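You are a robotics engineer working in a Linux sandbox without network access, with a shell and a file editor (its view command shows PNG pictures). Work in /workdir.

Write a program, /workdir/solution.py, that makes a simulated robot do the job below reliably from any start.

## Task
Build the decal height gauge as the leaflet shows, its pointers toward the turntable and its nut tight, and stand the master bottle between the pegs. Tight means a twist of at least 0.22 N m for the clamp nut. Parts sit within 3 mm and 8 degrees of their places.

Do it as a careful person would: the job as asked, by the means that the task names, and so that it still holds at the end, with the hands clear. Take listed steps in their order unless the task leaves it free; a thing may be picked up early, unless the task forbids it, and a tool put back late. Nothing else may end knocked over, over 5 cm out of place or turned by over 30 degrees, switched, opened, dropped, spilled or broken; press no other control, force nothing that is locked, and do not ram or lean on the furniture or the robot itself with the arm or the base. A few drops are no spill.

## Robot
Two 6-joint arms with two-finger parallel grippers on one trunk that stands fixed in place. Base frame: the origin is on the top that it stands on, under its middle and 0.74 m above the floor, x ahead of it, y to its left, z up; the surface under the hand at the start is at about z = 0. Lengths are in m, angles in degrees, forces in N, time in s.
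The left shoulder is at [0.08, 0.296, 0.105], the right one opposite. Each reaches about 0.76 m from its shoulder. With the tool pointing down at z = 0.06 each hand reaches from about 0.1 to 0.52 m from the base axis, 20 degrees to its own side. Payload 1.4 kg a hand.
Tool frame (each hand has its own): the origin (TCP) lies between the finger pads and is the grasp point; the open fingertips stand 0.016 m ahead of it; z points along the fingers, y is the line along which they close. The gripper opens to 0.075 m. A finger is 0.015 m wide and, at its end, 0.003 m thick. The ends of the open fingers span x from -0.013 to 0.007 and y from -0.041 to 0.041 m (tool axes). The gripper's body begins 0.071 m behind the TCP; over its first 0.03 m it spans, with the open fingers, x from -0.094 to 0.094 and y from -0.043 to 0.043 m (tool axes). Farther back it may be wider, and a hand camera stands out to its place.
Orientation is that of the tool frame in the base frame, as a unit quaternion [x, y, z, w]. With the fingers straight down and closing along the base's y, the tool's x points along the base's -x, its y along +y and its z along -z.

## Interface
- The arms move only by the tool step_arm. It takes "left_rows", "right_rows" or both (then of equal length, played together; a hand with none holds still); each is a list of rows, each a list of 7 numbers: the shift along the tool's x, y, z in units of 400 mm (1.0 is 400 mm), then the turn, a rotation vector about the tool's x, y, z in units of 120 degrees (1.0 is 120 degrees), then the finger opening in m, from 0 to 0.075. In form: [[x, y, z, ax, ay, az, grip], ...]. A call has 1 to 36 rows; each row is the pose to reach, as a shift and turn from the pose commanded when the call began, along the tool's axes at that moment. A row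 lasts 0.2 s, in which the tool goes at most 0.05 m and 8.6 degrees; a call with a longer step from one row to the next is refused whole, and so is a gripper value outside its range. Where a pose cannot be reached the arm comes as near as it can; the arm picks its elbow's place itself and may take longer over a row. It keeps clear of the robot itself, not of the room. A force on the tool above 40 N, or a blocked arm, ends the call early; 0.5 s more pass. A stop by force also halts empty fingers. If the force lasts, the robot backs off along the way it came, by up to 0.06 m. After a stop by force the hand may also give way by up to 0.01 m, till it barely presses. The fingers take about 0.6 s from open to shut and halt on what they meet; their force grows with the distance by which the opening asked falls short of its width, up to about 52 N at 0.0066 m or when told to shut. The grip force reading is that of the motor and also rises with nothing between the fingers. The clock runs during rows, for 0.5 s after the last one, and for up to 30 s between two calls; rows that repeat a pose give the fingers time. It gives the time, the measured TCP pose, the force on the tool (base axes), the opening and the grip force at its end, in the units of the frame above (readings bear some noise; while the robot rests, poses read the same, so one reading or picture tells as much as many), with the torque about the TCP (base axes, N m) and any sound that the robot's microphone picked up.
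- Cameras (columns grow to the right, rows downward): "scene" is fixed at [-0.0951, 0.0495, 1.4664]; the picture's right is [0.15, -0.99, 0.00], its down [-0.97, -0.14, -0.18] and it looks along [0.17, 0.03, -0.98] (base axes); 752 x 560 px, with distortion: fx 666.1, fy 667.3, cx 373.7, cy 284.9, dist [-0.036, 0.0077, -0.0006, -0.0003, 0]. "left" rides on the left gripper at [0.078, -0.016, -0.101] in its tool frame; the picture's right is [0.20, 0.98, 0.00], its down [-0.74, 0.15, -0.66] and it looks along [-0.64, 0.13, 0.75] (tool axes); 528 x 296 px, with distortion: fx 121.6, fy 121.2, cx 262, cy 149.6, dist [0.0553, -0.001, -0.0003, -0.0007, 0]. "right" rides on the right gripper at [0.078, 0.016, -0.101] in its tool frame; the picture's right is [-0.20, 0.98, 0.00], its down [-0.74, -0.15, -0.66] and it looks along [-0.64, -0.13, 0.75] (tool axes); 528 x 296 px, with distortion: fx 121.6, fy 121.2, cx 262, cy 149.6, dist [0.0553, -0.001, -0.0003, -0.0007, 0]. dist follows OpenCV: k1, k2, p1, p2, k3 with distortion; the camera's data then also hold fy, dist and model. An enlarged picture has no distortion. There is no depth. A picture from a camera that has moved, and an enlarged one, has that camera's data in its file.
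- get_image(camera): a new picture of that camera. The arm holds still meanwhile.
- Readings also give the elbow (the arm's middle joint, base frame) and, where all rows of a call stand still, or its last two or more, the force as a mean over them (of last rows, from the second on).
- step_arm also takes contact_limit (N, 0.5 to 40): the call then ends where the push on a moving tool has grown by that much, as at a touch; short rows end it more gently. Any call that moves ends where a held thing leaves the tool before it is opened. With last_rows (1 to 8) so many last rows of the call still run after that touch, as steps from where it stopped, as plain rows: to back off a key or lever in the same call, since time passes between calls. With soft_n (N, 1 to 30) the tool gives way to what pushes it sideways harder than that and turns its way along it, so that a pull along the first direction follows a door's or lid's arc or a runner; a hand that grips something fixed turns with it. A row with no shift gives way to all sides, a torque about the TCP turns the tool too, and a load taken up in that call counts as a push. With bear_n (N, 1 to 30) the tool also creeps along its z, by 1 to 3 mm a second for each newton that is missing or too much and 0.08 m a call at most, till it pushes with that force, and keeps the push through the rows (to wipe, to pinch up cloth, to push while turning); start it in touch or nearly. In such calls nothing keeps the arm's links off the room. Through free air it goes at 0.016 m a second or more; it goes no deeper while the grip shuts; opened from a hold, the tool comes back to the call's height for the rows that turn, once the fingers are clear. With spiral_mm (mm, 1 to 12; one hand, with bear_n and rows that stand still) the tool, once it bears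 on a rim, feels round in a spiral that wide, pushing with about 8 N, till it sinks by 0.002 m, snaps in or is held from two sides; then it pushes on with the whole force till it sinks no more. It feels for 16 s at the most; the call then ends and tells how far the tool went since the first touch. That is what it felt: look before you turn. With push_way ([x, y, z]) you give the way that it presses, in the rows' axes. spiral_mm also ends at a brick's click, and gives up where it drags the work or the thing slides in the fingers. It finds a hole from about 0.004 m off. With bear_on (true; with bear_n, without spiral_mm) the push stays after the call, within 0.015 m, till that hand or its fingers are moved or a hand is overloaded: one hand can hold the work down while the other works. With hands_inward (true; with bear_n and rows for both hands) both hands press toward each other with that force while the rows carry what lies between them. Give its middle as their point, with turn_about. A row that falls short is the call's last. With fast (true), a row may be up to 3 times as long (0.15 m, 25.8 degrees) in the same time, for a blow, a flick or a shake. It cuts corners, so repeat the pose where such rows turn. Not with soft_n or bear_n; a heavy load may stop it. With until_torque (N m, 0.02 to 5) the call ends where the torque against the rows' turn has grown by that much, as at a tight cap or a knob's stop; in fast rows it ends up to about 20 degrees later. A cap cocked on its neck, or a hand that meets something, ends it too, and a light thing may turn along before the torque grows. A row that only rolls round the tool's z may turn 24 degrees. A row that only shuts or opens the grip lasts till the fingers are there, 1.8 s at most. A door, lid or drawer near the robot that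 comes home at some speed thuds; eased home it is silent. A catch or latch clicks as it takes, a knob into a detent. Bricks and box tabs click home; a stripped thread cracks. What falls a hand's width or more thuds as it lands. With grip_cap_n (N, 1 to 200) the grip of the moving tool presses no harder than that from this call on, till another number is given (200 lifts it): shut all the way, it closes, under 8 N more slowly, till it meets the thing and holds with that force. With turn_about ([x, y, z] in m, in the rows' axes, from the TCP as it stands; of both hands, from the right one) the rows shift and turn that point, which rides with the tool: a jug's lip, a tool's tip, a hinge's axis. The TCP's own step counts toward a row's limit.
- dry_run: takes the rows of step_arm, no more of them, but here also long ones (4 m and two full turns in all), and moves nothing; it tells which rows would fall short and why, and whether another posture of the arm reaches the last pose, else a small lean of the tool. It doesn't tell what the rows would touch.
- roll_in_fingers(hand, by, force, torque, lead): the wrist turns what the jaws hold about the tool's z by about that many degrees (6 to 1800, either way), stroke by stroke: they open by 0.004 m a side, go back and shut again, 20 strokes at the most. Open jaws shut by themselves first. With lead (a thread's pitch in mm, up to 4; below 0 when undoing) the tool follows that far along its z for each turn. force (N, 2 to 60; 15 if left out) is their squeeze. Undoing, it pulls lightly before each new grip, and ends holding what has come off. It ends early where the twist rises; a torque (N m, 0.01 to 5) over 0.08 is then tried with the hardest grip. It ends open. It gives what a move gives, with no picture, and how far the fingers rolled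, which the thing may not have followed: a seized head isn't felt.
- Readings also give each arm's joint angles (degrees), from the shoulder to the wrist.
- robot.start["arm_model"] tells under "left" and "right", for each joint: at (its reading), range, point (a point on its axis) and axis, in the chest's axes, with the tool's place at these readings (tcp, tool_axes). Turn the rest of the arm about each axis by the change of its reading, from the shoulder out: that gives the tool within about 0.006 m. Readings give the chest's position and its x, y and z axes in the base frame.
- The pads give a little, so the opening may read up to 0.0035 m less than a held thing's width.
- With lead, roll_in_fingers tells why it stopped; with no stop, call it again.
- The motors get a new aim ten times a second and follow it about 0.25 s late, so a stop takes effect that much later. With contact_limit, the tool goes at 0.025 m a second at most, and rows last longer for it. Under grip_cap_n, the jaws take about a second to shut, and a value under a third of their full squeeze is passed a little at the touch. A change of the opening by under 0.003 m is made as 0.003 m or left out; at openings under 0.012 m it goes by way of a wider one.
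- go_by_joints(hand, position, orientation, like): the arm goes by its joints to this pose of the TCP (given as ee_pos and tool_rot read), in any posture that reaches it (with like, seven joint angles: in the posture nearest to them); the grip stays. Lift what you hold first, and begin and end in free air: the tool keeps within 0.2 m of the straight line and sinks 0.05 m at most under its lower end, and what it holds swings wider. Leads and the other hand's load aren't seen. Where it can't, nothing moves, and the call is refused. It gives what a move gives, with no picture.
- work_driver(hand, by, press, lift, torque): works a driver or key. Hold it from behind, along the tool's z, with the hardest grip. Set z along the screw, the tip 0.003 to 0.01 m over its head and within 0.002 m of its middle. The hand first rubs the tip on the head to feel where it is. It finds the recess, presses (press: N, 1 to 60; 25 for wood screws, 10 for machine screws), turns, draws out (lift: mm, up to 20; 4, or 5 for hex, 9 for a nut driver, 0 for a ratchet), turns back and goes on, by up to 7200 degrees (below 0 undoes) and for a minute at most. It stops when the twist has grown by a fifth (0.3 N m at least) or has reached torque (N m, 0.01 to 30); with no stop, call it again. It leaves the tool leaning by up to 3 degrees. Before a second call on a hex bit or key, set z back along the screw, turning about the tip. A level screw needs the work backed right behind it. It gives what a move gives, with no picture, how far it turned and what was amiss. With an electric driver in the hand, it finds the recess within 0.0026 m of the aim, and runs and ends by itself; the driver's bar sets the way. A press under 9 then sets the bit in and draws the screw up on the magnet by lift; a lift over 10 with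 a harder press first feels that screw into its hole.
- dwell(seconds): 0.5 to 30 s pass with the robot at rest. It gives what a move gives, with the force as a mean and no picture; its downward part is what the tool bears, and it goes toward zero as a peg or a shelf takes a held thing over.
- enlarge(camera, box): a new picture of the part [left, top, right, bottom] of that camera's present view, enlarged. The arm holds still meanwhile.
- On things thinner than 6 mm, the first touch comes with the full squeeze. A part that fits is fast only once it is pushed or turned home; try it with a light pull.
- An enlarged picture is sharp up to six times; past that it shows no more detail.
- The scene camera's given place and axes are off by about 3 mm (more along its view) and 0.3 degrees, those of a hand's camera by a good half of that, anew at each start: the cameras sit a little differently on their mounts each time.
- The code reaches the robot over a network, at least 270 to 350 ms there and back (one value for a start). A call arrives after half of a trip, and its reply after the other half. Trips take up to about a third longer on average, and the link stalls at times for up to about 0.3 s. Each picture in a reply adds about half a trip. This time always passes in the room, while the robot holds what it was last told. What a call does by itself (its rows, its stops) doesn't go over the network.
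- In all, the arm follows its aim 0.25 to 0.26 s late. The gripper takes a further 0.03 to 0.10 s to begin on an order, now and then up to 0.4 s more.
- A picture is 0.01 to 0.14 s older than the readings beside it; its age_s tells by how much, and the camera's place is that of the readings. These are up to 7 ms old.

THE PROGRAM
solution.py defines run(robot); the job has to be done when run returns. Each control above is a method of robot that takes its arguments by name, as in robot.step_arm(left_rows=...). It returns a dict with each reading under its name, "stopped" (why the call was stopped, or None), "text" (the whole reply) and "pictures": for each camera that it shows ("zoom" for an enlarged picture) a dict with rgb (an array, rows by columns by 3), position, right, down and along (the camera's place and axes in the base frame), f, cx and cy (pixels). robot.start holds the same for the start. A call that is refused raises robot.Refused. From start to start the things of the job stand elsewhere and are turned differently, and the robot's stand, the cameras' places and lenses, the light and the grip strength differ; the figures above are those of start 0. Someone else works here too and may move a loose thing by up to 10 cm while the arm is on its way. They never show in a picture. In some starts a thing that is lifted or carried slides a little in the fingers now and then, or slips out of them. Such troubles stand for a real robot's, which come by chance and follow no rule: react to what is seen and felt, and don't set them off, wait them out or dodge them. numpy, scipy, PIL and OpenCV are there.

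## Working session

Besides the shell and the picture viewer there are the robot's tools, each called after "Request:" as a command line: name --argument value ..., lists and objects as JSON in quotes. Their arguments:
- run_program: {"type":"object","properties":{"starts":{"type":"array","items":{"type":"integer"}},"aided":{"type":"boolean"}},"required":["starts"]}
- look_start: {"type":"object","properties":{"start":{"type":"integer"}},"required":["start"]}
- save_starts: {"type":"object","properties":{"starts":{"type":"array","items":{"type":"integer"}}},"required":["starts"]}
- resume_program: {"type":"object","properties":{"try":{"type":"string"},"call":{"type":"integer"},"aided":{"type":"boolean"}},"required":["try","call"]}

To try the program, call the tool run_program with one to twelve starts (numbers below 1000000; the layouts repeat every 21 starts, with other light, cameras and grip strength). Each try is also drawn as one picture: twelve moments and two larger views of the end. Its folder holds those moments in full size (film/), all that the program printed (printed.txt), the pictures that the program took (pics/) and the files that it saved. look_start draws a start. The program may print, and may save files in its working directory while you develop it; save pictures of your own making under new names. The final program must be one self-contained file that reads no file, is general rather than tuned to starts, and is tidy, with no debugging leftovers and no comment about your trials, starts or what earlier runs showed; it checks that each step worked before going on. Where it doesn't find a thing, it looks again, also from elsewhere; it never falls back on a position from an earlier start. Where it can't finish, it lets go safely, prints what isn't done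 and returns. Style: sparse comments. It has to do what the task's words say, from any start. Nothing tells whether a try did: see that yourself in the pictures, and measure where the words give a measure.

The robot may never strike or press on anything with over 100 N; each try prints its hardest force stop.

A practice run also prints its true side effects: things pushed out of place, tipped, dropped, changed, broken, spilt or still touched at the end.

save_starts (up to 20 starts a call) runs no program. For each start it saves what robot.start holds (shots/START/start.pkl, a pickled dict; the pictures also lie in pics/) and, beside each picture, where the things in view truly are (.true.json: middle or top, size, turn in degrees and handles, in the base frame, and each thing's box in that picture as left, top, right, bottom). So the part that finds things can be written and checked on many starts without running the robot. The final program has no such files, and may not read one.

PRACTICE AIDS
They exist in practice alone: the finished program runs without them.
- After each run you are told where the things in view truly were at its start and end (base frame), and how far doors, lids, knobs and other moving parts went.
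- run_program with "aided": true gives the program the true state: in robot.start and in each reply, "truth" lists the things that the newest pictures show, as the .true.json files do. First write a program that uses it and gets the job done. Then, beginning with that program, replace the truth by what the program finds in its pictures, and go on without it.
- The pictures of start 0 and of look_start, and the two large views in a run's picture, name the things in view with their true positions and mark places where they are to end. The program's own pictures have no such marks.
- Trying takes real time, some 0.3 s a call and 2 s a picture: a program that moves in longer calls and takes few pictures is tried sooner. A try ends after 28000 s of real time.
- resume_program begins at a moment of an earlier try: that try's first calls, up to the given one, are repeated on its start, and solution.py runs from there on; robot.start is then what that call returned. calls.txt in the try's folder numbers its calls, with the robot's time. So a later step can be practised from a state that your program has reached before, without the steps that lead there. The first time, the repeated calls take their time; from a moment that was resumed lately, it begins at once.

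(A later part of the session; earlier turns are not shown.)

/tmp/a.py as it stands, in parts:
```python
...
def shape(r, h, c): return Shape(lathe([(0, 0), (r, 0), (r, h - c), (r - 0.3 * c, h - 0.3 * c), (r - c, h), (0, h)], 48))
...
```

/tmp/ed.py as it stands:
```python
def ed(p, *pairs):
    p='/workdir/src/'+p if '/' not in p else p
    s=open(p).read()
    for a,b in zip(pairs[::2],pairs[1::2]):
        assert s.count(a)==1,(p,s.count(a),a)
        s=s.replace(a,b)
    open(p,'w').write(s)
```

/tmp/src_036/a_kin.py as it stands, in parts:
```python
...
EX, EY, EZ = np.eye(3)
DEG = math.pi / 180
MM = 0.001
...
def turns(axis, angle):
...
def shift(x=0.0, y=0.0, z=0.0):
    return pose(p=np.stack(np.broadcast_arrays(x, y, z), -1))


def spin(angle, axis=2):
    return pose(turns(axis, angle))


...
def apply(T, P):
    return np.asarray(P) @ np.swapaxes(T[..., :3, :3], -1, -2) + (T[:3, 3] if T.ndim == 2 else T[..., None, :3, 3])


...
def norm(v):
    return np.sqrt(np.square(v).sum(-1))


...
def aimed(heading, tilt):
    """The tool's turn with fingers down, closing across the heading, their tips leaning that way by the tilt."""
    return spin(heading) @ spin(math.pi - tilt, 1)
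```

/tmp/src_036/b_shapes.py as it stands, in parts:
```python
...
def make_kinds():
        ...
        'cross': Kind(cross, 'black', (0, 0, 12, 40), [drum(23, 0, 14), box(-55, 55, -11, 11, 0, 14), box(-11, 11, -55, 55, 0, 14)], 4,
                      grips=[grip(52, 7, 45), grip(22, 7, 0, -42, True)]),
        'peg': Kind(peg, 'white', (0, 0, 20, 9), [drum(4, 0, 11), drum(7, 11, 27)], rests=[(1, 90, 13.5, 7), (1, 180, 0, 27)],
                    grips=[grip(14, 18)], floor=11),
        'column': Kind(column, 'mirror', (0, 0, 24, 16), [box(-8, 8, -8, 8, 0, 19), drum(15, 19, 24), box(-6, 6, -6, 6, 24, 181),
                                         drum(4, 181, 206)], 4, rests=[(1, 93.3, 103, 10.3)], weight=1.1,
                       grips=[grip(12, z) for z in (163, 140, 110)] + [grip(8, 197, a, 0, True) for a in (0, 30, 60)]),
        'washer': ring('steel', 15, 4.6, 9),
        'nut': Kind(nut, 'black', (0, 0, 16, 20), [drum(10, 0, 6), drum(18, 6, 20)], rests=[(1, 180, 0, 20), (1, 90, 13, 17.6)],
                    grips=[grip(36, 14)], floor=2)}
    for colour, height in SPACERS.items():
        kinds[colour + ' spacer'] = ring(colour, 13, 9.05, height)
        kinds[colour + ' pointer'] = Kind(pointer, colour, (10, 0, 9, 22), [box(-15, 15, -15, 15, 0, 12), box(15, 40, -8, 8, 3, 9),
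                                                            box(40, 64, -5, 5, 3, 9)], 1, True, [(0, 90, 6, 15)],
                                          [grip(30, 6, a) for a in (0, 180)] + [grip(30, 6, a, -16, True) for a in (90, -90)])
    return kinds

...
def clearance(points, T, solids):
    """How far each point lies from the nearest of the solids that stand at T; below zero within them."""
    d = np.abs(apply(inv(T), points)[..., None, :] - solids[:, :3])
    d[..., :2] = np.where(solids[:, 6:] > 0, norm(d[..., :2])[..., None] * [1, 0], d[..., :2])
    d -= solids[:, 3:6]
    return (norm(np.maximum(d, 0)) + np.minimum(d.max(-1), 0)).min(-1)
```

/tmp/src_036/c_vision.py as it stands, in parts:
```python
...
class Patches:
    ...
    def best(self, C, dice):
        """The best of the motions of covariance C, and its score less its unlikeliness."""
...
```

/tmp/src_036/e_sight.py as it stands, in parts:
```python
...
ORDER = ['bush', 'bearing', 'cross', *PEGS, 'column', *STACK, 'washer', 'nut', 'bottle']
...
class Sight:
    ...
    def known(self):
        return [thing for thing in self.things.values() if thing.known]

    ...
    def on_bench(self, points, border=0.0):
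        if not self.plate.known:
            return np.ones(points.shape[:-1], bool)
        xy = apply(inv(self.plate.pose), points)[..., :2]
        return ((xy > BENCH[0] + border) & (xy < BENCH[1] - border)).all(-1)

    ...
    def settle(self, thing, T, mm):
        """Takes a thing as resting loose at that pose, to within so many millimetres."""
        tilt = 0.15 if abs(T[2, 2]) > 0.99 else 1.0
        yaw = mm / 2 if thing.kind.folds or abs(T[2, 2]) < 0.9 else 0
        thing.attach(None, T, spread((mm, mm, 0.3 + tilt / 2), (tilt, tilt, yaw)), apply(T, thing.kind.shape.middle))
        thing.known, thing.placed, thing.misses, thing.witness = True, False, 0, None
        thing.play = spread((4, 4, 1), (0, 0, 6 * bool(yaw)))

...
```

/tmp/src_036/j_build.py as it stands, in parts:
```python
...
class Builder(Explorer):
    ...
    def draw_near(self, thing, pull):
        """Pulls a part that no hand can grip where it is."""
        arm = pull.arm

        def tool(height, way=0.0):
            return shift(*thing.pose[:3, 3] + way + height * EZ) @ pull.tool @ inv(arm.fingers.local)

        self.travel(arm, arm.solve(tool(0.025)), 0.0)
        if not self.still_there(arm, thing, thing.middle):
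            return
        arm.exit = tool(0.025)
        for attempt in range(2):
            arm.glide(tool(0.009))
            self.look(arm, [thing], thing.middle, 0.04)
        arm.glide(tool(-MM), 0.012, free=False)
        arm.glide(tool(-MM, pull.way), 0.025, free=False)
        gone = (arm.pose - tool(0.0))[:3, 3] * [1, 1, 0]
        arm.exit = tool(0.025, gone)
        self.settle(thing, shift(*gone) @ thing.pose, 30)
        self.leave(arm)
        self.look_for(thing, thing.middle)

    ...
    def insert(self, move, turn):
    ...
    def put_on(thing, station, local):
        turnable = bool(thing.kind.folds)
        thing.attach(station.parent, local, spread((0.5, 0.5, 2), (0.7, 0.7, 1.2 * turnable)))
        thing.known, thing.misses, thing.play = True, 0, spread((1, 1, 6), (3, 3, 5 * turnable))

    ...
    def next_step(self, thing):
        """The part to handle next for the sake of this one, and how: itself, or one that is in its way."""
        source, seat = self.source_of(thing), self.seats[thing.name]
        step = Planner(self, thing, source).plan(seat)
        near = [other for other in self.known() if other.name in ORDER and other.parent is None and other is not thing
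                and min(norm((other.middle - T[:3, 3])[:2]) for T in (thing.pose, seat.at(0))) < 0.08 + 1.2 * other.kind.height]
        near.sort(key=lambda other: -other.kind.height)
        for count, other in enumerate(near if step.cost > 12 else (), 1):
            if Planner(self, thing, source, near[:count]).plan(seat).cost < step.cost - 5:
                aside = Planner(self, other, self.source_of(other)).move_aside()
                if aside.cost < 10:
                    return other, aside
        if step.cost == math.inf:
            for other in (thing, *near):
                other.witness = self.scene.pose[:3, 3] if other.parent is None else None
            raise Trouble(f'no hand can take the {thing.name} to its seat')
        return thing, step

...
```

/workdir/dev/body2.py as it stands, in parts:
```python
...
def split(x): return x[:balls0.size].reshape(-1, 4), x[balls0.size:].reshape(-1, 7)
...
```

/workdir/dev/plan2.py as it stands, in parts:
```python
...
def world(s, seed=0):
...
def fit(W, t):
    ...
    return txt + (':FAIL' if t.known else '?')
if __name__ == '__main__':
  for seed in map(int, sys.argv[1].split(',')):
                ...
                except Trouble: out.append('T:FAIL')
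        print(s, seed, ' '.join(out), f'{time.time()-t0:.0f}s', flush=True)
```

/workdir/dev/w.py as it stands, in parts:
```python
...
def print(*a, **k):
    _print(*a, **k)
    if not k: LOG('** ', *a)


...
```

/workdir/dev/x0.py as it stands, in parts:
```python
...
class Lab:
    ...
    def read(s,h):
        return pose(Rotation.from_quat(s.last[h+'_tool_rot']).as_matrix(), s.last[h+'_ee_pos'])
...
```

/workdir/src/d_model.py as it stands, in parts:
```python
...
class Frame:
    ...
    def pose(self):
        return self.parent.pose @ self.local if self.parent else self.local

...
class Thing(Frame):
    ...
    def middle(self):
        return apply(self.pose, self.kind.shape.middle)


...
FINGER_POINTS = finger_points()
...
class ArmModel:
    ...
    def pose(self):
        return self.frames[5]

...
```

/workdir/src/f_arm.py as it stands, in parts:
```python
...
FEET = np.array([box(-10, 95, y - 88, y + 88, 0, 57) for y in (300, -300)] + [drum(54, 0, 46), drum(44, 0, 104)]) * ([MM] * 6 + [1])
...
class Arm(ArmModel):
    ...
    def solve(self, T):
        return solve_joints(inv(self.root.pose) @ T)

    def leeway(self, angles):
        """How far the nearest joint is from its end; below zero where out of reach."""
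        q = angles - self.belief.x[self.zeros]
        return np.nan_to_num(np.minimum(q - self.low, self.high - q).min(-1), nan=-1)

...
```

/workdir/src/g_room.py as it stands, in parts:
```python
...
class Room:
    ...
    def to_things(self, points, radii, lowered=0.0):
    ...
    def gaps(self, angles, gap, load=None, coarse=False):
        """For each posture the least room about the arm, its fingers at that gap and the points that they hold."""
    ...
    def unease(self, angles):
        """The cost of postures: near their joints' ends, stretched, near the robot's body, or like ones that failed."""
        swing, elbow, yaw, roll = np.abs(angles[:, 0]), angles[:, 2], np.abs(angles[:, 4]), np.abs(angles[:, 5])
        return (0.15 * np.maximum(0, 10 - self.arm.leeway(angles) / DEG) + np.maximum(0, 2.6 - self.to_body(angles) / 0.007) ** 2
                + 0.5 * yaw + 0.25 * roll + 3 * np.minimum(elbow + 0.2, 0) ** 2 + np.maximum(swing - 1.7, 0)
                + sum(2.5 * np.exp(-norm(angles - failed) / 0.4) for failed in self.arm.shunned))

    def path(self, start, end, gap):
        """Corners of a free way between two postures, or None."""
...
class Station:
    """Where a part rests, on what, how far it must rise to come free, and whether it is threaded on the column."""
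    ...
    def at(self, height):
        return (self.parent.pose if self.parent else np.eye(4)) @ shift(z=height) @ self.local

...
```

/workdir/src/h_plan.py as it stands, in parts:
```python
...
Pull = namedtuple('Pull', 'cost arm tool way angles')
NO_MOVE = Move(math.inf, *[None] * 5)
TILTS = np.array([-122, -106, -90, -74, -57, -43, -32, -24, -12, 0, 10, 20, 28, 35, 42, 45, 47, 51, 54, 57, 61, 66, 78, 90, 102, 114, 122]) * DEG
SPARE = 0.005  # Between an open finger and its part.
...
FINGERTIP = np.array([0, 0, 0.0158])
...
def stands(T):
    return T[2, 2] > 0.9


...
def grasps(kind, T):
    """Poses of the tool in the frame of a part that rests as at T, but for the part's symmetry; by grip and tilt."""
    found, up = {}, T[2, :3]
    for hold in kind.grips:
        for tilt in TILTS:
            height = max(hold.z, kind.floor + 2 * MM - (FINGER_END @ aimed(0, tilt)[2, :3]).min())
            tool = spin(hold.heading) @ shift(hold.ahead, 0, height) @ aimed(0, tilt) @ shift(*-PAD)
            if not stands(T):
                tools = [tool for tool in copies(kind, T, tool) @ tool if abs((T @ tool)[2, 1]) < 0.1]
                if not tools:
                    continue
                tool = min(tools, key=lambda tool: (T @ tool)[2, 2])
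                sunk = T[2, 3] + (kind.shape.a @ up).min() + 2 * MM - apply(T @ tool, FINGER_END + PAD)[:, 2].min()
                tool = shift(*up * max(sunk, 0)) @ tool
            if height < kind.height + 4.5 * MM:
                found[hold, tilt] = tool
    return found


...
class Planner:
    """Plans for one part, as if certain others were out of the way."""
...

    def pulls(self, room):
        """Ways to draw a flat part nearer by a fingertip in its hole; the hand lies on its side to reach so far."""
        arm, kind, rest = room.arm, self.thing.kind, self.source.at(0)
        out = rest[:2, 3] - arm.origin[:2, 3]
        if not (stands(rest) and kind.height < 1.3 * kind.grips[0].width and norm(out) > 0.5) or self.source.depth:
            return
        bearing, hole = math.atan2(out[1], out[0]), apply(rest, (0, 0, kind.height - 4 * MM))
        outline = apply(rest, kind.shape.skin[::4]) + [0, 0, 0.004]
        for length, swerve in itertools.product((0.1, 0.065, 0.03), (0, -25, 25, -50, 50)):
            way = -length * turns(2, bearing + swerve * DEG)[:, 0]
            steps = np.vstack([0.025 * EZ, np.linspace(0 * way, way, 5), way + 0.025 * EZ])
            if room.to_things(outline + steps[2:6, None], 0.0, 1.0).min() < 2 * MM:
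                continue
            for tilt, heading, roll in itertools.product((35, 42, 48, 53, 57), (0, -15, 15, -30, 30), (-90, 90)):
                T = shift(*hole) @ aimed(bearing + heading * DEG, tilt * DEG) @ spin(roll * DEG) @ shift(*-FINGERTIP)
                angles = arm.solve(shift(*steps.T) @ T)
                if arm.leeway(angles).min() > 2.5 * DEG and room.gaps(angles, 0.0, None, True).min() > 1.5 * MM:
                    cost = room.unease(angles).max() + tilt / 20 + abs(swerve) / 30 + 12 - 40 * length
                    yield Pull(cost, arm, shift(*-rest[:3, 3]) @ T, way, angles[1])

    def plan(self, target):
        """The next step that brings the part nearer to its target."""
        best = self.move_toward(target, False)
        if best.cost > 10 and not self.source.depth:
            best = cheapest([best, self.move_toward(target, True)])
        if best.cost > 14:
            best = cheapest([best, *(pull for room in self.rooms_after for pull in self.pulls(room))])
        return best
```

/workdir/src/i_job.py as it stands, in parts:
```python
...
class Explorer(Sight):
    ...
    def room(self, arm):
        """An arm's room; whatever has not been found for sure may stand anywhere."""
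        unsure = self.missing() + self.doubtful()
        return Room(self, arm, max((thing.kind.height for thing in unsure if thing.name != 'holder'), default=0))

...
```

```bash
cd /workdir; grep -n two_sided src/*.py; sed -n 1,149p src/e_sight.py
```

```text
src/b_shapes.py:89:    def __init__(self, shape, colour, spot, solids, folds=0, two_sided=False, rests=(), grips=(), floor=0, weight=0.2):
src/b_shapes.py:90:        self.shape, self.colour, self.folds, self.two_sided = shape, colour, folds, two_sided
from d_model import *
# ---
STACK = [f'{colour} {part}' for colour in SPACERS for part in ('spacer', 'pointer')]
PEGS = [f'peg {k + 1}' for k in range(4)]
ORDER = ['bush', 'bearing', 'cross', *PEGS, 'column', *STACK, 'washer', 'nut', 'bottle']
FIXTURES = ['plate', 'leaflet', 'rack', 'holder']
STORES = {'rack': KINDS['peg'], 'holder': KINDS['column']}
SEEN = 0.42
BENCH = np.array([(-0.6, -0.44), (0.61, 0.37)])  # Its top, seen from the plate that is screwed to it.


Sighting = namedtuple('Sighting', 'score pose fit')


class Sight:
    """Finds things in pictures and keeps track of them."""

    def __init__(self, robot, make_arm):
        self.robot, self.belief, self.dice = robot, Belief(), np.random.default_rng(0)
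        self.arms = [make_arm(self.belief, hand, robot) for hand in SIDE]
        self.scene = Camera(self.belief, 'scene', None, robot.start['pictures']['scene'], np.eye(4),
                            spread((3, 3, 6), 0.3))
        self.things = {name: Thing(self.belief, name, name.rstrip(' 1234')) for name in FIXTURES + ORDER}
        self.plate = self.things['plate']

    def known(self):
        return [thing for thing in self.things.values() if thing.known]

    def screens(self, view, but=None, posed=None):
        shapes = [(thing.kind.shape, thing.pose) for thing in self.known() if thing is not but and not thing.misses]
        balls = [POST]
        for arm in self.arms:
            own = arm.camera is view.camera
            shapes += [pair for pair in arm.finger_poses() if pair[0] is not but or not own] + [(PALM, arm.pose)] * own
            balls.append(np.c_[arm.balls(arm.frames), arm.radii][(arm.ball_links < 5) | (not own)])
        balls, eye = np.concatenate(balls), inv(view.camera.pose)
        return Screens([(shape, eye @ T) for shape, T in shapes], apply(eye, balls[:, :3]), balls[:, 3])

    def photo(self, camera, box):
        picture = self.robot.enlarge(camera=camera.name, box=[float(edge) for edge in box])['pictures']['zoom']
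        return View(camera, picture['rgb'], picture['f'], (picture['cx'], picture['cy']))

    def panorama(self, camera):
        tile = camera.size / 2.6
        corners = [(camera.size - tile) * [i, j] / 2 for j in range(3) for i in range(3)]
        return stitch([self.photo(camera, [*corner, *corner + tile]) for corner in corners])

    def expect(self, view, shape, T, S):
        """How the corrections move a shape in the view, and the covariance of what a fit of it will find."""
        eye, S_eye = view.camera.locate()
        A, T = screw(inv(T)) @ (S - S_eye), inv(eye) @ T
        ray = apply(T, shape.middle)
        pixel = norm(ray) / view.f
        flaw = (0.25 * pixel + 0.18 * MM) / shape.radius
        noise = np.diag(np.square(spread(0.08 + 0.15 * pixel / MM, 0.05 + 1.3 * flaw / DEG)))
        noise[:3, :3] += np.outer(*[ray @ T[:3, :3] * (flaw + 0.0005)] * 2)
        about = screw(pose(p=shape.middle))
        return A, A @ self.belief.P @ A.T + about @ noise @ about.T

    @staticmethod
    def measure(view, shape, T, C, screens):
        T = inv(view.camera.pose) @ T
        sway = 3 * math.sqrt(np.trace(C[:3, :3])) + 3 * shape.radius * math.sqrt(np.trace(C[3:, 3:]))
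        return fit(view.part(apply(T, shape.middle), 1.3 * shape.radius + sway), shape, T, C, screens)

    def track(self, view, thing, nudged=False):
        """Corrects the belief by what the view shows of a thing. True if seen, False if it should be and is not."""
        shape, (T, S) = thing.kind.shape, thing.locate()
        X = apply(inv(view.camera.pose) @ T, shape.skin)
        if not view.shows(X).any() or shape.radius * view.f / norm(X.mean(0)) < 9:
            return None
        screens, (A, C) = self.screens(view, thing), self.expect(view, shape, T, S)
        found = self.measure(view, shape, T, C, screens)
        if nudged and found:
            wide = C + (A[:, thing.part] * np.square(thing.play)) @ A[:, thing.part].T
            other = self.measure(view, shape, T, wide, screens)
            if other and other.score > max(found.score - 0.01, SEEN) and evidence(other, wide) > evidence(other, C) + 2:
                thing.loosen(thing.play)
                found, C = other, wide
        view.cache[thing.name] = found
        if found is None or (found.share < 0.25 and found.count < 50):
            return None
        if found.score < SEEN:
            return False if found.share > 0.7 and found.score < 0.3 else None
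        if thing.name == 'leaflet':
            C = C + np.diag(np.square(spread(3, 1)))
        self.belief.update(A, C, found)
        thing.misses = 0
        return True

    def track_fingers(self, view, arm):
        for shape, T in arm.finger_poses():
            A, C = self.expect(view, shape, T, arm.fingers.locate()[1])
            C += np.diag(np.square(spread((0.3, 0.5, 0.3), 0.4)))
            found = self.measure(view, shape, T, C, self.screens(view, shape))
            view.cache[shape] = found
            if found and found.score > 0.3:
                self.belief.update(A, C, found)

    def register(self, view, arm):
        """Corrects an arm whose camera is degrees off, too far for single things to be tracked."""
        view, (eye, S) = view.shrunk(view.f / 240), view.camera.locate()
        things = [thing for thing in self.known() if not thing.misses and thing is not arm.load]
        poses = inv(eye) @ np.array([thing.pose for thing in things])
        patches = Patches(view, [(Outline(view, thing.kind.shape, T, self.screens(view, thing)), T)
                                 for thing, T in zip(things, poses)])
        if len(patches.X) < 3:
            return
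        A = screw(inv(eye)) @ (self.plate.locate()[1] - S)
        C = A @ self.belief.P @ A.T
        wide = C + (A[:, arm.zeros] * np.square(arm.ZEROS)) @ A[:, arm.zeros].T
        (motion, score), (other, wide_score) = patches.best(C, self.dice), patches.best(wide, self.dice)
        gains = np.bincount(patches.owners, patches.scores(other) - patches.scores(motion), len(things))
        gains = np.minimum(gains, [99 if thing.name in ('plate', 'rack', 'holder') else 2.5 for thing in things])
        if min(wide_score - score, gains.sum()) > 6:
            self.belief.loosen(arm.zeros, arm.ZEROS)
            motion, C = other, wide
        if np.trace(C[3:, 3:]) > DEG ** 2:
            self.belief.update(A, C, Fit(motion, patches.information, patches.information @ motion, 1, 1, 1))

    def track_all(self, view, focus=()):
        """Tracks all that the view shows; tells for each thing in focus whether it was seen."""
        if view.camera.parent and view.f < 2.9 * view.camera.focal[0] and self.plate.known:
            self.register(view, view.camera.parent)
        for thing in sorted(self.known(), key=lambda thing: (thing is not self.plate, -thing.kind.shape.radius)):
            seen = None if thing in focus or thing.misses else self.track(view, thing)
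            ray = thing.middle - view.camera.pose[:3, 3]
            if seen is False and thing.witness is not None:
                thing.refuted.append(thing.middle)
                thing.known = False
            elif seen is False and thing.name in ORDER and thing.parent is None:
                thing.misses = int(view.camera is self.scene or norm(ray) < 0.2)
            elif seen and thing.witness is not None and norm(np.cross(thing.middle - thing.witness, ray)) > 0.1 * norm(ray):
                thing.witness = None
        return [self.track(view, thing, True) for thing in focus]

    def on_bench(self, points, border=0.0):
        if not self.plate.known:
            return np.ones(points.shape[:-1], bool)
        xy = apply(inv(self.plate.pose), points)[..., :2]
        return ((xy > BENCH[0] + border) & (xy < BENCH[1] - border)).all(-1)

    def learn_bench(self, view):
        """Takes the commonest colour of the top ahead of the robot as the camera's colour of the bench."""
        points = ground((0.28, 0), (0.26, 0.5), 0.015, 0).reshape(-1, 3)
        X = apply(inv(view.camera.pose), points[self.on_bench(points, 0.03)])
        X = X[view.shows(X)]
        X = X[~self.screens(view).hide(X)] if len(X) else X
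        if len(X) > 150:
```

```bash
cd /workdir; python - <<'E'
import sys; sys.path.insert(0,'/tmp')
from ed import ed
ed('h_plan.py', """            tool = spin(hold.heading) @ shift(hold.ahead, 0, height)""", """            if height > kind.height + 4.5 * MM:
                if stands(T):
                    continue
                height = hold.z
            tool = spin(hold.heading) @ shift(hold.ahead, 0, height)""", """            if height < kind.height + 4.5 * MM:
                found[hold, tilt] = tool
""", """            found[hold, tilt] = tool
""")
ed('j_build.py', """        step = Planner(self, thing, source).plan(seat)
""", """        step = Planner(self, thing, source).plan(seat)
        if thing.kind.two_sided and not stands(thing.pose):
            flipped = Station(thing.pose @ shift(z=thing.kind.height) @ spin(math.pi, 0))
            other = Planner(self, thing, flipped).plan(seat)
            if other.cost < step.cost:
                self.settle(thing, flipped.local, 3)
                source, step = flipped, other
""")
E
python build.py dev/w.py; cd dev; cat > drop.py <<'E'
from plan2 import *
def case(seed):
    dice = np.random.default_rng(seed); s = int(dice.integers(21)); W = world(s, seed); k = int(dice.integers(len(ORDER)))
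    for n in ORDER[:k]: t = W.things[n]; W.put_on(t, W.seats[n], W.seats[n].local); t.placed = True
    t = W.things[ORDER[k]]; a, b = t.middle[:2], W.seats[t.name].at(0)[:2, 3]
    while True:
        r = int(dice.integers(len(t.kind.rests))); rest = t.kind.rests[r]
        p = a + (b - a) * dice.uniform() + dice.normal(0, 0.04, 2)
        T = shift(*p) @ spin(dice.uniform(0, 7)) @ shift(*-apply(rest, t.kind.shape.middle) * [1, 1, 0]) @ rest
        if clearance(np.array([*p, 0.001]), W.plate.pose, W.plate.kind.solids) < 0: T = shift(z=0.012) @ T
        P = apply(T, t.kind.shape.skin)
        if all(clearance(P, o.pose, o.kind.solids).min() > -0.0012 for o in W.known() if o is not t) and W.on_bench(P).all() and clearance(P, np.eye(4), FEET).min() > 0: break
    W.settle(t, T, 1)
    return s, W, t, r
if __name__ == '__main__':
    for seed in map(int, sys.argv[1].split(',')) if len(sys.argv) < 3 else range(int(sys.argv[1]), int(sys.argv[2])):
        s, W, t, r = case(seed); t0 = time.time(); m = t.middle
        near = min((clearance(apply(t.pose, t.kind.shape.skin) + [0, 0, 0.003], o.pose, o.kind.solids).min(), o.name) for o in W.known() if o is not t)
        print(seed, 'L', s, t.name, 'rest', r, (m * 1000).round(), f'{near[1]} {near[0]*1000:.0f}', '->', fit(W, t), f'{time.time()-t0:.0f}s', flush=True)
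E
export OMP_NUM_THREADS=1 PYTHONPATH=.:$PYTHONPATH; python plan2.py 0 20;  (timeout 540 python drop.py 1 400 > /tmp/p1.txt 2>&1 & timeout 540 python drop.py 400 800 > /tmp/p2.txt 2>&1; wait); cat /tmp/p1.txt /tmp/p2.txt | wc -l;  cat /tmp/p1.txt /tmp/p2.txt | grep "FAIL\|Error\|PARK" | cut -c1-170
```

```text
20 0 bus:l20 bea:l45 cro:l28 peg:l47 peg:l54 peg:l42 peg:[column]l42(9s):[bottle]l51(9s):l24(8s):l29 col:l35 ys:l35 yp:l28Ac7 gs:r47 gp:l28Ac6 os:r54 op:l0:r47 ps:l28 pp:l28A was:l28 nut:l28 T20 bot:l51 40s
Still running in the background as job /tmp/bash_jobs.1000/626019256f84 (pid 12324).
```

```bash
cat /tmp/bash_jobs.1000/626019256f84/stdout | cut -c1-170; tail -n2 /tmp/p1.txt /tmp/p2.txt
```

```text
20 0 bus:l20 bea:l45 cro:l28 peg:l47 peg:l54 peg:l42 peg:[column]l42(9s):[bottle]l51(9s):l24(8s):l29 col:l35 ys:l35 yp:l28Ac7 gs:r47 gp:l28Ac6 os:r54 op:l0:r47 ps:l28 pp:
418
4 L 15 nut rest 2 [324.  91.  18.] plate 11 -> nut:FAIL(12s) 12s
12 L 12 peg 2 rest 2 [242. -12.  14.] plate 45 -> peg:FAIL(1s) 1s
20 L 18 peg 3 rest 1 [23. 75.  7.] rack 27 -> peg:FAIL(1s) 1s
24 L 8 peg 4 rest 2 [236. 356.  14.] plate 12 -> peg:FAIL(1s) 1s
25 L 10 peg 1 rest 2 [497. 289.  14.] plate 57 -> peg:FAIL(1s) 1s
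28 L 13 washer rest 1 [261. 181.  27.] plate 3 -> was:FAIL(1s) 1s
31 L 11 nut rest 1 [ 425. -426.   10.] holder 44 -> nut:FAIL(1s) 1s
32 L 18 peg 1 rest 2 [56. 64. 14.] rack 16 -> peg:FAIL(1s) 1s
35 L 2 peg 4 rest 2 [480. 256.  14.] plate 26 -> peg:FAIL(1s) 1s
38 L 5 yellow pointer rest 1 [647.  69.  15.] nut 24 -> yp:FAIL(0s) 0s
49 L 0 peg 4 rest 2 [ 487. -102.   14.] purple pointer 32 -> peg:FAIL(5s) 5s
55 L 20 purple pointer rest 1 [238.  88.  15.] plate 3 -> pp:FAIL(3s) 3s
56 L 7 orange pointer rest 0 [ 333. -227.   18.] plate 3 -> op:FAIL(2s) 2s
64 L 10 nut rest 1 [256. -13.  10.] holder 45 -> nut:FAIL(1s) 1s
79 L 2 nut rest 2 [294. 151.  30.] plate 3 -> nut:FAIL(1s) 1s
88 L 10 peg 1 rest 2 [495. 240.  14.] plate 22 -> peg:FAIL(1s) 1s
91 L 15 peg 3 rest 2 [350. 351.  14.] plate 5 -> peg:FAIL(1s) 1s
94 L 0 peg 2 rest 2 [306. 292.  26.] plate 3 -> peg:FAIL(1s) 1s
105 L 5 orange spacer rest 1 [629. 167.  13.] nut 3 -> os:FAIL(0s) 0s
110 L 12 nut rest 1 [ 352. -327.   10.] plate 25 -> nut:FAIL(1s) 1s
116 L 4 peg 1 rest 2 [524. 254.  14.] rack 36 -> peg:FAIL(1s) 1s
118 L 8 nut rest 1 [191.  45.  10.] plate 55 -> nut:FAIL(1s) 1s
124 L 18 purple spacer rest 1 [ 181. -145.   25.] cross 3 -> ps:FAIL(1s) 1s
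138 L 13 green spacer rest 1 [378.  87.  13.] holder 5 -> gs:FAIL(1s) 1s
147 L 1 bottle rest 1 [484. 419.  39.] rack 36 -> bot:FAIL(0s) 0s
149 L 6 bearing rest 1 [722. 415.  22.] rack 12 -> bea:FAIL(0s) 0s
153 L 14 nut rest 1 [477.  14.  10.] leaflet 21 -> nut:FAIL(2s) 2s
155 L 2 peg 3 rest 2 [591. 362.  14.] rack 41 -> peg:FAIL(1s) 1s
157 L 0 peg 2 rest 2 [412. 363.  14.] bottle 21 -> peg:FAIL(1s) 1s
165 L 12 yellow spacer rest 1 [ 210. -248.   13.] plate 3 -> ys:FAIL(1s) 1s
169 L 18 yellow pointer rest 1 [ 333. -234.   15.] orange pointer 4 -> yp:FAIL(9s) 9s
172 L 7 peg 1 rest 2 [287.  70.  14.] rack 70 -> peg:FAIL(1s) 1s
183 L 20 bottle rest 1 [535. 183.  39.] plate 8 -> bot:FAIL(0s) 0s
191 L 2 bottle rest 1 [588. 203.  39.] plate 7 -> bot:FAIL(0s) 0s
407 L 3 peg 1 rest 2 [364. 270.  14.] plate 1 -> peg:FAIL(1s) 1s
409 L 2 peg 3 rest 1 [736. 398.   7.] rack 10 -> peg:FAIL(0s) 0s
410 L 7 yellow spacer rest 1 [ 212. -201.   13.] plate 3 -> ys:FAIL(1s) 1s
418 L 11 peg 4 rest 2 [314. -76.  26.] plate 3 -> peg:FAIL(1s) 1s
422 L 5 green pointer rest 1 [680. 122.  15.] nut 5 -> gp:FAIL(0s) 0s
435 L 13 purple spacer rest 1 [329. 163.  25.] plate 2 -> ps:FAIL(1s) 1s
436 L 17 peg 2 rest 1 [243. 228.  19.] plate 3 -> peg:FAIL(0s) 0s
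444 L 14 purple pointer rest 1 [307. 134.  27.] plate -1 -> pp:FAIL(3s) 3s
450 L 0 yellow pointer rest 1 [297. 146.  27.] plate 3 -> yp:FAIL(2s) 2s
458 L 5 green pointer rest 1 [750. 207.  15.] leaflet 28 -> gp:FAIL(0s) 0s
463 L 14 nut rest 1 [353.  65.  10.] holder 23 -> nut:FAIL(2s) 2s
479 L 14 peg 2 rest 2 [308. 494.  14.] rack 44 -> peg:FAIL(1s) 1s
508 L 10 washer rest 0 [357. 144.  16.] plate 3 -> was:FAIL(3s) 3s
512 L 7 peg 1 rest 2 [467.  91.  14.] bottle 19 -> peg:FAIL(2s) 2s
518 L 5 peg 2 rest 2 [327.  32.  26.] plate 3 -> peg:FAIL(2s) 2s
520 L 6 peg 3 rest 2 [593. 361.  14.] rack 41 -> peg:FAIL(1s) 1s
537 L 5 peg 4 rest 2 [209.   7.  14.] plate 45 -> peg:FAIL(1s) 1s
544 L 4 peg 4 rest 2 [564. 228.  14.] rack 22 -> peg:FAIL(1s) 1s
545 L 7 peg 1 rest 2 [336. -47.  14.] plate 9 -> peg:FAIL(1s) 1s
550 L 20 peg 4 rest 2 [420. 130.  26.] plate 3 -> peg:FAIL(2s) 2s
555 L 8 peg 2 rest 2 [227. 427.  14.] rack 23 -> peg:FAIL(1s) 1s
564 L 0 orange spacer rest 1 [ 60. -51.  13.] washer 106 -> os:FAIL(0s) 0s
566 L 12 bottle rest 1 [ 456. -118.   39.] leaflet 12 -> bot:FAIL(0s) 0s
572 L 12 green pointer rest 1 [ 255. -255.   27.] plate 3 -> gp:FAIL(2s) 2s
573 L 15 peg 1 rest 2 [273. 314.  26.] cross -1 -> peg:FAIL(2s) 2s
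578 L 17 peg 4 rest 2 [354. 518.  14.] rack 7 -> peg:FAIL(1s) 1s
580 L 4 bush rest 1 [670. 565.  10.] peg 2 26 -> bus:FAIL(0s) 0s
582 L 14 peg 2 rest 2 [340. 521.  14.] rack 12 -> peg:FAIL(1s) 1s
586 L 17 peg 2 rest 1 [309. 357.   7.] plate 6 -> peg:FAIL(0s) 0s
588 L 2 bottle rest 1 [547. 233.  39.] rack 2 -> bot:FAIL(0s) 0s
593 L 20 orange spacer rest 1 [212.  34.  13.] orange pointer 3 -> os:FAIL(1s) 1s
602 L 4 peg 3 rest 2 [481. 194.  26.] plate 3 -> peg:FAIL(2s) 2s
603 L 0 peg 1 rest 1 [289. 272.  19.] plate 3 -> peg:FAIL(0s) 0s
604 L 4 peg 2 rest 1 [778. 523.   7.] rack 135 -> peg:FAIL(0s) 0s
610 L 9 peg 4 rest 2 [300. 612.  14.] rack 49 -> peg:FAIL(1s) 1s
620 L 17 nut rest 2 [318.  68.  18.] plate 37 -> nut:FAIL(23s) 23s
==> /tmp/p1.txt <==
194 L 19 washer rest 0 [ 479. -287.    5.] holder 7 -> was:r35 1s
195 L 5 bush rest 0 [306. -88.  11.] plate 4 -> bus:r10 1s

==> /tmp/p2.txt <==
621 L 6 yellow pointer rest 1 [314. 160.  27.] plate 3 -> yp:l29AS28c9 2s
622 L 7 peg 1 rest 0 [352. -29.  14.] plate 27 -> peg:l20 1s
```

```bash
cd /workdir; python - <<'E'
import sys; sys.path.insert(0,'/tmp')
from ed import ed
s = open('src/h_plan.py').read()
a, b = s.index('    def pulls(self, room):'), s.index('    def plan(self, target):')
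new = '''    def cramp(self, room, outlines):
        """How hard a part with each of these outlines is to get at: far out, or close to things or to the robot."""
        reach = np.min([norm((outlines.mean(1) - arm.origin[:3, 3])[:, :2]) for arm in self.sight.arms], 0)
        free = np.minimum(room.to_things(outlines, 0.0, 1.0), clearance(outlines, np.eye(4), FEET).min(1) - 0.04)
        return 40 * np.maximum(reach - 0.42, 0) + 70 * np.maximum(0.03 - free, 0)

    def pulls(self, room):
        """Ways to shift a part with the shut fingertips: in its hole if it is flat, else from behind it."""
        arm, kind, rest = room.arm, self.thing.kind, self.source.at(0)
        outline, out = apply(rest, kind.shape.skin[::4]) + [0, 0, 0.004], rest[:2, 3] - arm.origin[:2, 3]
        bearing, flat = math.atan2(out[1], out[0]), stands(rest) and kind.height < 1.3 * kind.grips[0].width
        tilt, heading, roll = np.reshape(np.meshgrid((10, 25, 35, 42, 48, 53, 57), (0, -15, 15, -30, 30, -70, 70), (-90, 0, 90)), (3, -1))
        tools = aimed(bearing + heading * DEG, tilt * DEG) @ spin(roll * DEG) @ shift(*-FINGERTIP)
        fingers = apply(tools, np.vstack([FINGER_POINTS, FINGER_POINTS * [1, -1, 1]]))
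        ways = np.vstack([turns(2, bearing + np.arange(16) * math.pi / 8)[..., 0] * length for length in (0.1, 0.065, 0.03)])
        gains, found = self.cramp(room, outline[None]) - self.cramp(room, outline + ways[:, None]), []
        need = min(room.to_things(outline[None], 0.0, 1.0)[0] - MM, 2 * MM)
        for gain, way in zip(np.sort(gains)[::-1], ways[np.argsort(gains)[::-1]]):
            steps = np.vstack([0.025 * EZ, np.linspace(0 * way, way, 5), way + 0.025 * EZ])
            swept = outline + steps[2:6, None]
            if len(found) > 5 or room.to_things(swept, 0.0, 1.0).min() < need or not self.sight.on_bench(swept, 0.01).all():
                continue
            spots, ahead = apply(rest, (0, 0, kind.height - 4 * MM)), way / norm(way)
            if not flat:
                spots = np.append(apply(rest, kind.shape.middle)[:2], apply(rest, kind.shape.a)[:, 2].min() + 7 * MM)
                front = np.where(fingers[..., 2] + spots[2] < outline[:, 2].max(), fingers @ ahead, 0).max(1)
                spots = spots - np.outer(front + ((spots - outline) @ ahead).max() + 4 * MM, ahead)
            T = pose(p=spots) @ tools
            angles = arm.solve(pose(p=steps) @ T[:, None])
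            fit = np.flatnonzero(arm.leeway(angles).min(1) > 2.5 * DEG)
            if len(fit):
                fit = fit[room.gaps(angles[fit].reshape(-1, 6), 0.0, None, True).reshape(-1, 7).min(1) > 1.5 * MM]
            if len(fit):
                costs = room.unease(angles[fit].reshape(-1, 6)).reshape(-1, 7).max(1) + tilt[fit] / 20
                k, cost = fit[costs.argmin()], costs.min() + 12 - gain + 15 * (gain < 1) + 4 * (not flat)
                found.append(Pull(cost, arm, shift(*-rest[:3, 3]) @ T[k], way, angles[k, 1]))
        return found

'''
open('src/h_plan.py', 'w').write(s[:a] + new + s[b:])
ed('h_plan.py', "        if best.cost > 14:\n", "        if best.cost > 14 and not self.source.depth:\n", "[-122, -106, -90, -74, -57,", "[-135, -126, -110, -90, -70, -57,")
ed('b_shapes.py', "rests=[(1, 180, 0, 20), (1, 90, 13, 17.6)]", "rests=[(1, 90, 13, 17.6), (1, 180, 0, 20)]")
ed('j_build.py', '"""Pulls a part that no hand can grip where it is."""', '"""Shifts a part that no hand can grip where it is."""')
E
python build.py dev/w.py; cd dev; export OMP_NUM_THREADS=1 PYTHONPATH=.:$PYTHONPATH; (timeout 560 python drop.py 4,12,20,24,28,31,38,49,55,56,64,79,105,124,138,149,165,169,409,410,422,435,436,444,450,458,508,564,572,580,586,593,603,604,620 > /tmp/p1.txt 2>&1 & timeout 560 python plan2.py 0 2 5 6 10 20 > /tmp/p2.txt 2>&1; wait); cat /tmp/p1.txt /tmp/p2.txt | cut -c1-250
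```

```text
4 L 15 nut rest 2 [324.  91.  10.] plate 10 -> nut:PULLl65c15(41s):PULLl30c32(26s):PULLl30c32(25s):PULLl30c32(24s):PULLl30c32(26s):PULLr30c32(26s):PULLr30c32(29s):PULLr30c32(31s):PULLr30c32(31s):PULLr30c32(31s):FAIL 290s
2 0 bus:l20 bea:l10 cro:[bottle]l54:PULLl100c12:l45 peg:l35 peg:l45 peg:l51 peg:l28 col:r47 ys:r47 yp:l28Ac7 gs:l35 gp:l28A os:l35 op:l0:r47 ps:l28 pp:r12:r47 was:l28 nut:l28 T21 bot:l42 16s
5 0 bus:r10 bea:l10 cro:l10 peg:l32<9s> peg:r10 peg:r10 peg:l10 col:r54 ys:r45 yp:PULLr65c13:l47S28c10 gs:r47 gp:[bottle]l28P2<20s>:[bottle]l28P2<19s>:[bottle]r47:PULLl65c14:l47Ac13:r47 os:l54 op:r12c9:r47 ps:r47 pp:r47Ac13:r47 was:l42 nut:l47 T19 bo
6 0 bus:l10 bea:PULLl100c13:l47 cro:PULLl65c13:l47 peg:l54 peg:l28 peg:l51 peg:l42 col:r47 ys:l35 yp:l35Ac8 gs:l35 gp:l35Ac6 os:l35 op:l0:r47 ps:r47 pp:r47 was:l42 nut:l35 T20 bot:l45 12s
10 0 bus:l45 bea:[bottle]l51:l47 cro:l35 peg:l42 peg:l35 peg:l61S33c8 peg:l61S33c8 col:l61 ys:l28 yp:l28Ac7 gs:l35 gp:l28A os:l35 op:l28A ps:l42 pp:l28A was:l28 nut:l28 T20 bot:l35 10s
20 0 bus:l20 bea:l45 cro:l28 peg:l47 peg:l54 peg:l42 peg:[column]l42(14s):[bottle]l51(11s):l24:l29 col:l35 ys:l35 yp:l28Ac7 gs:r47 gp:l28Ac6 os:r54 op:l0:r47 ps:l28 pp:l28A was:l28 nut:l28 T20 bot:l51 46s
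```

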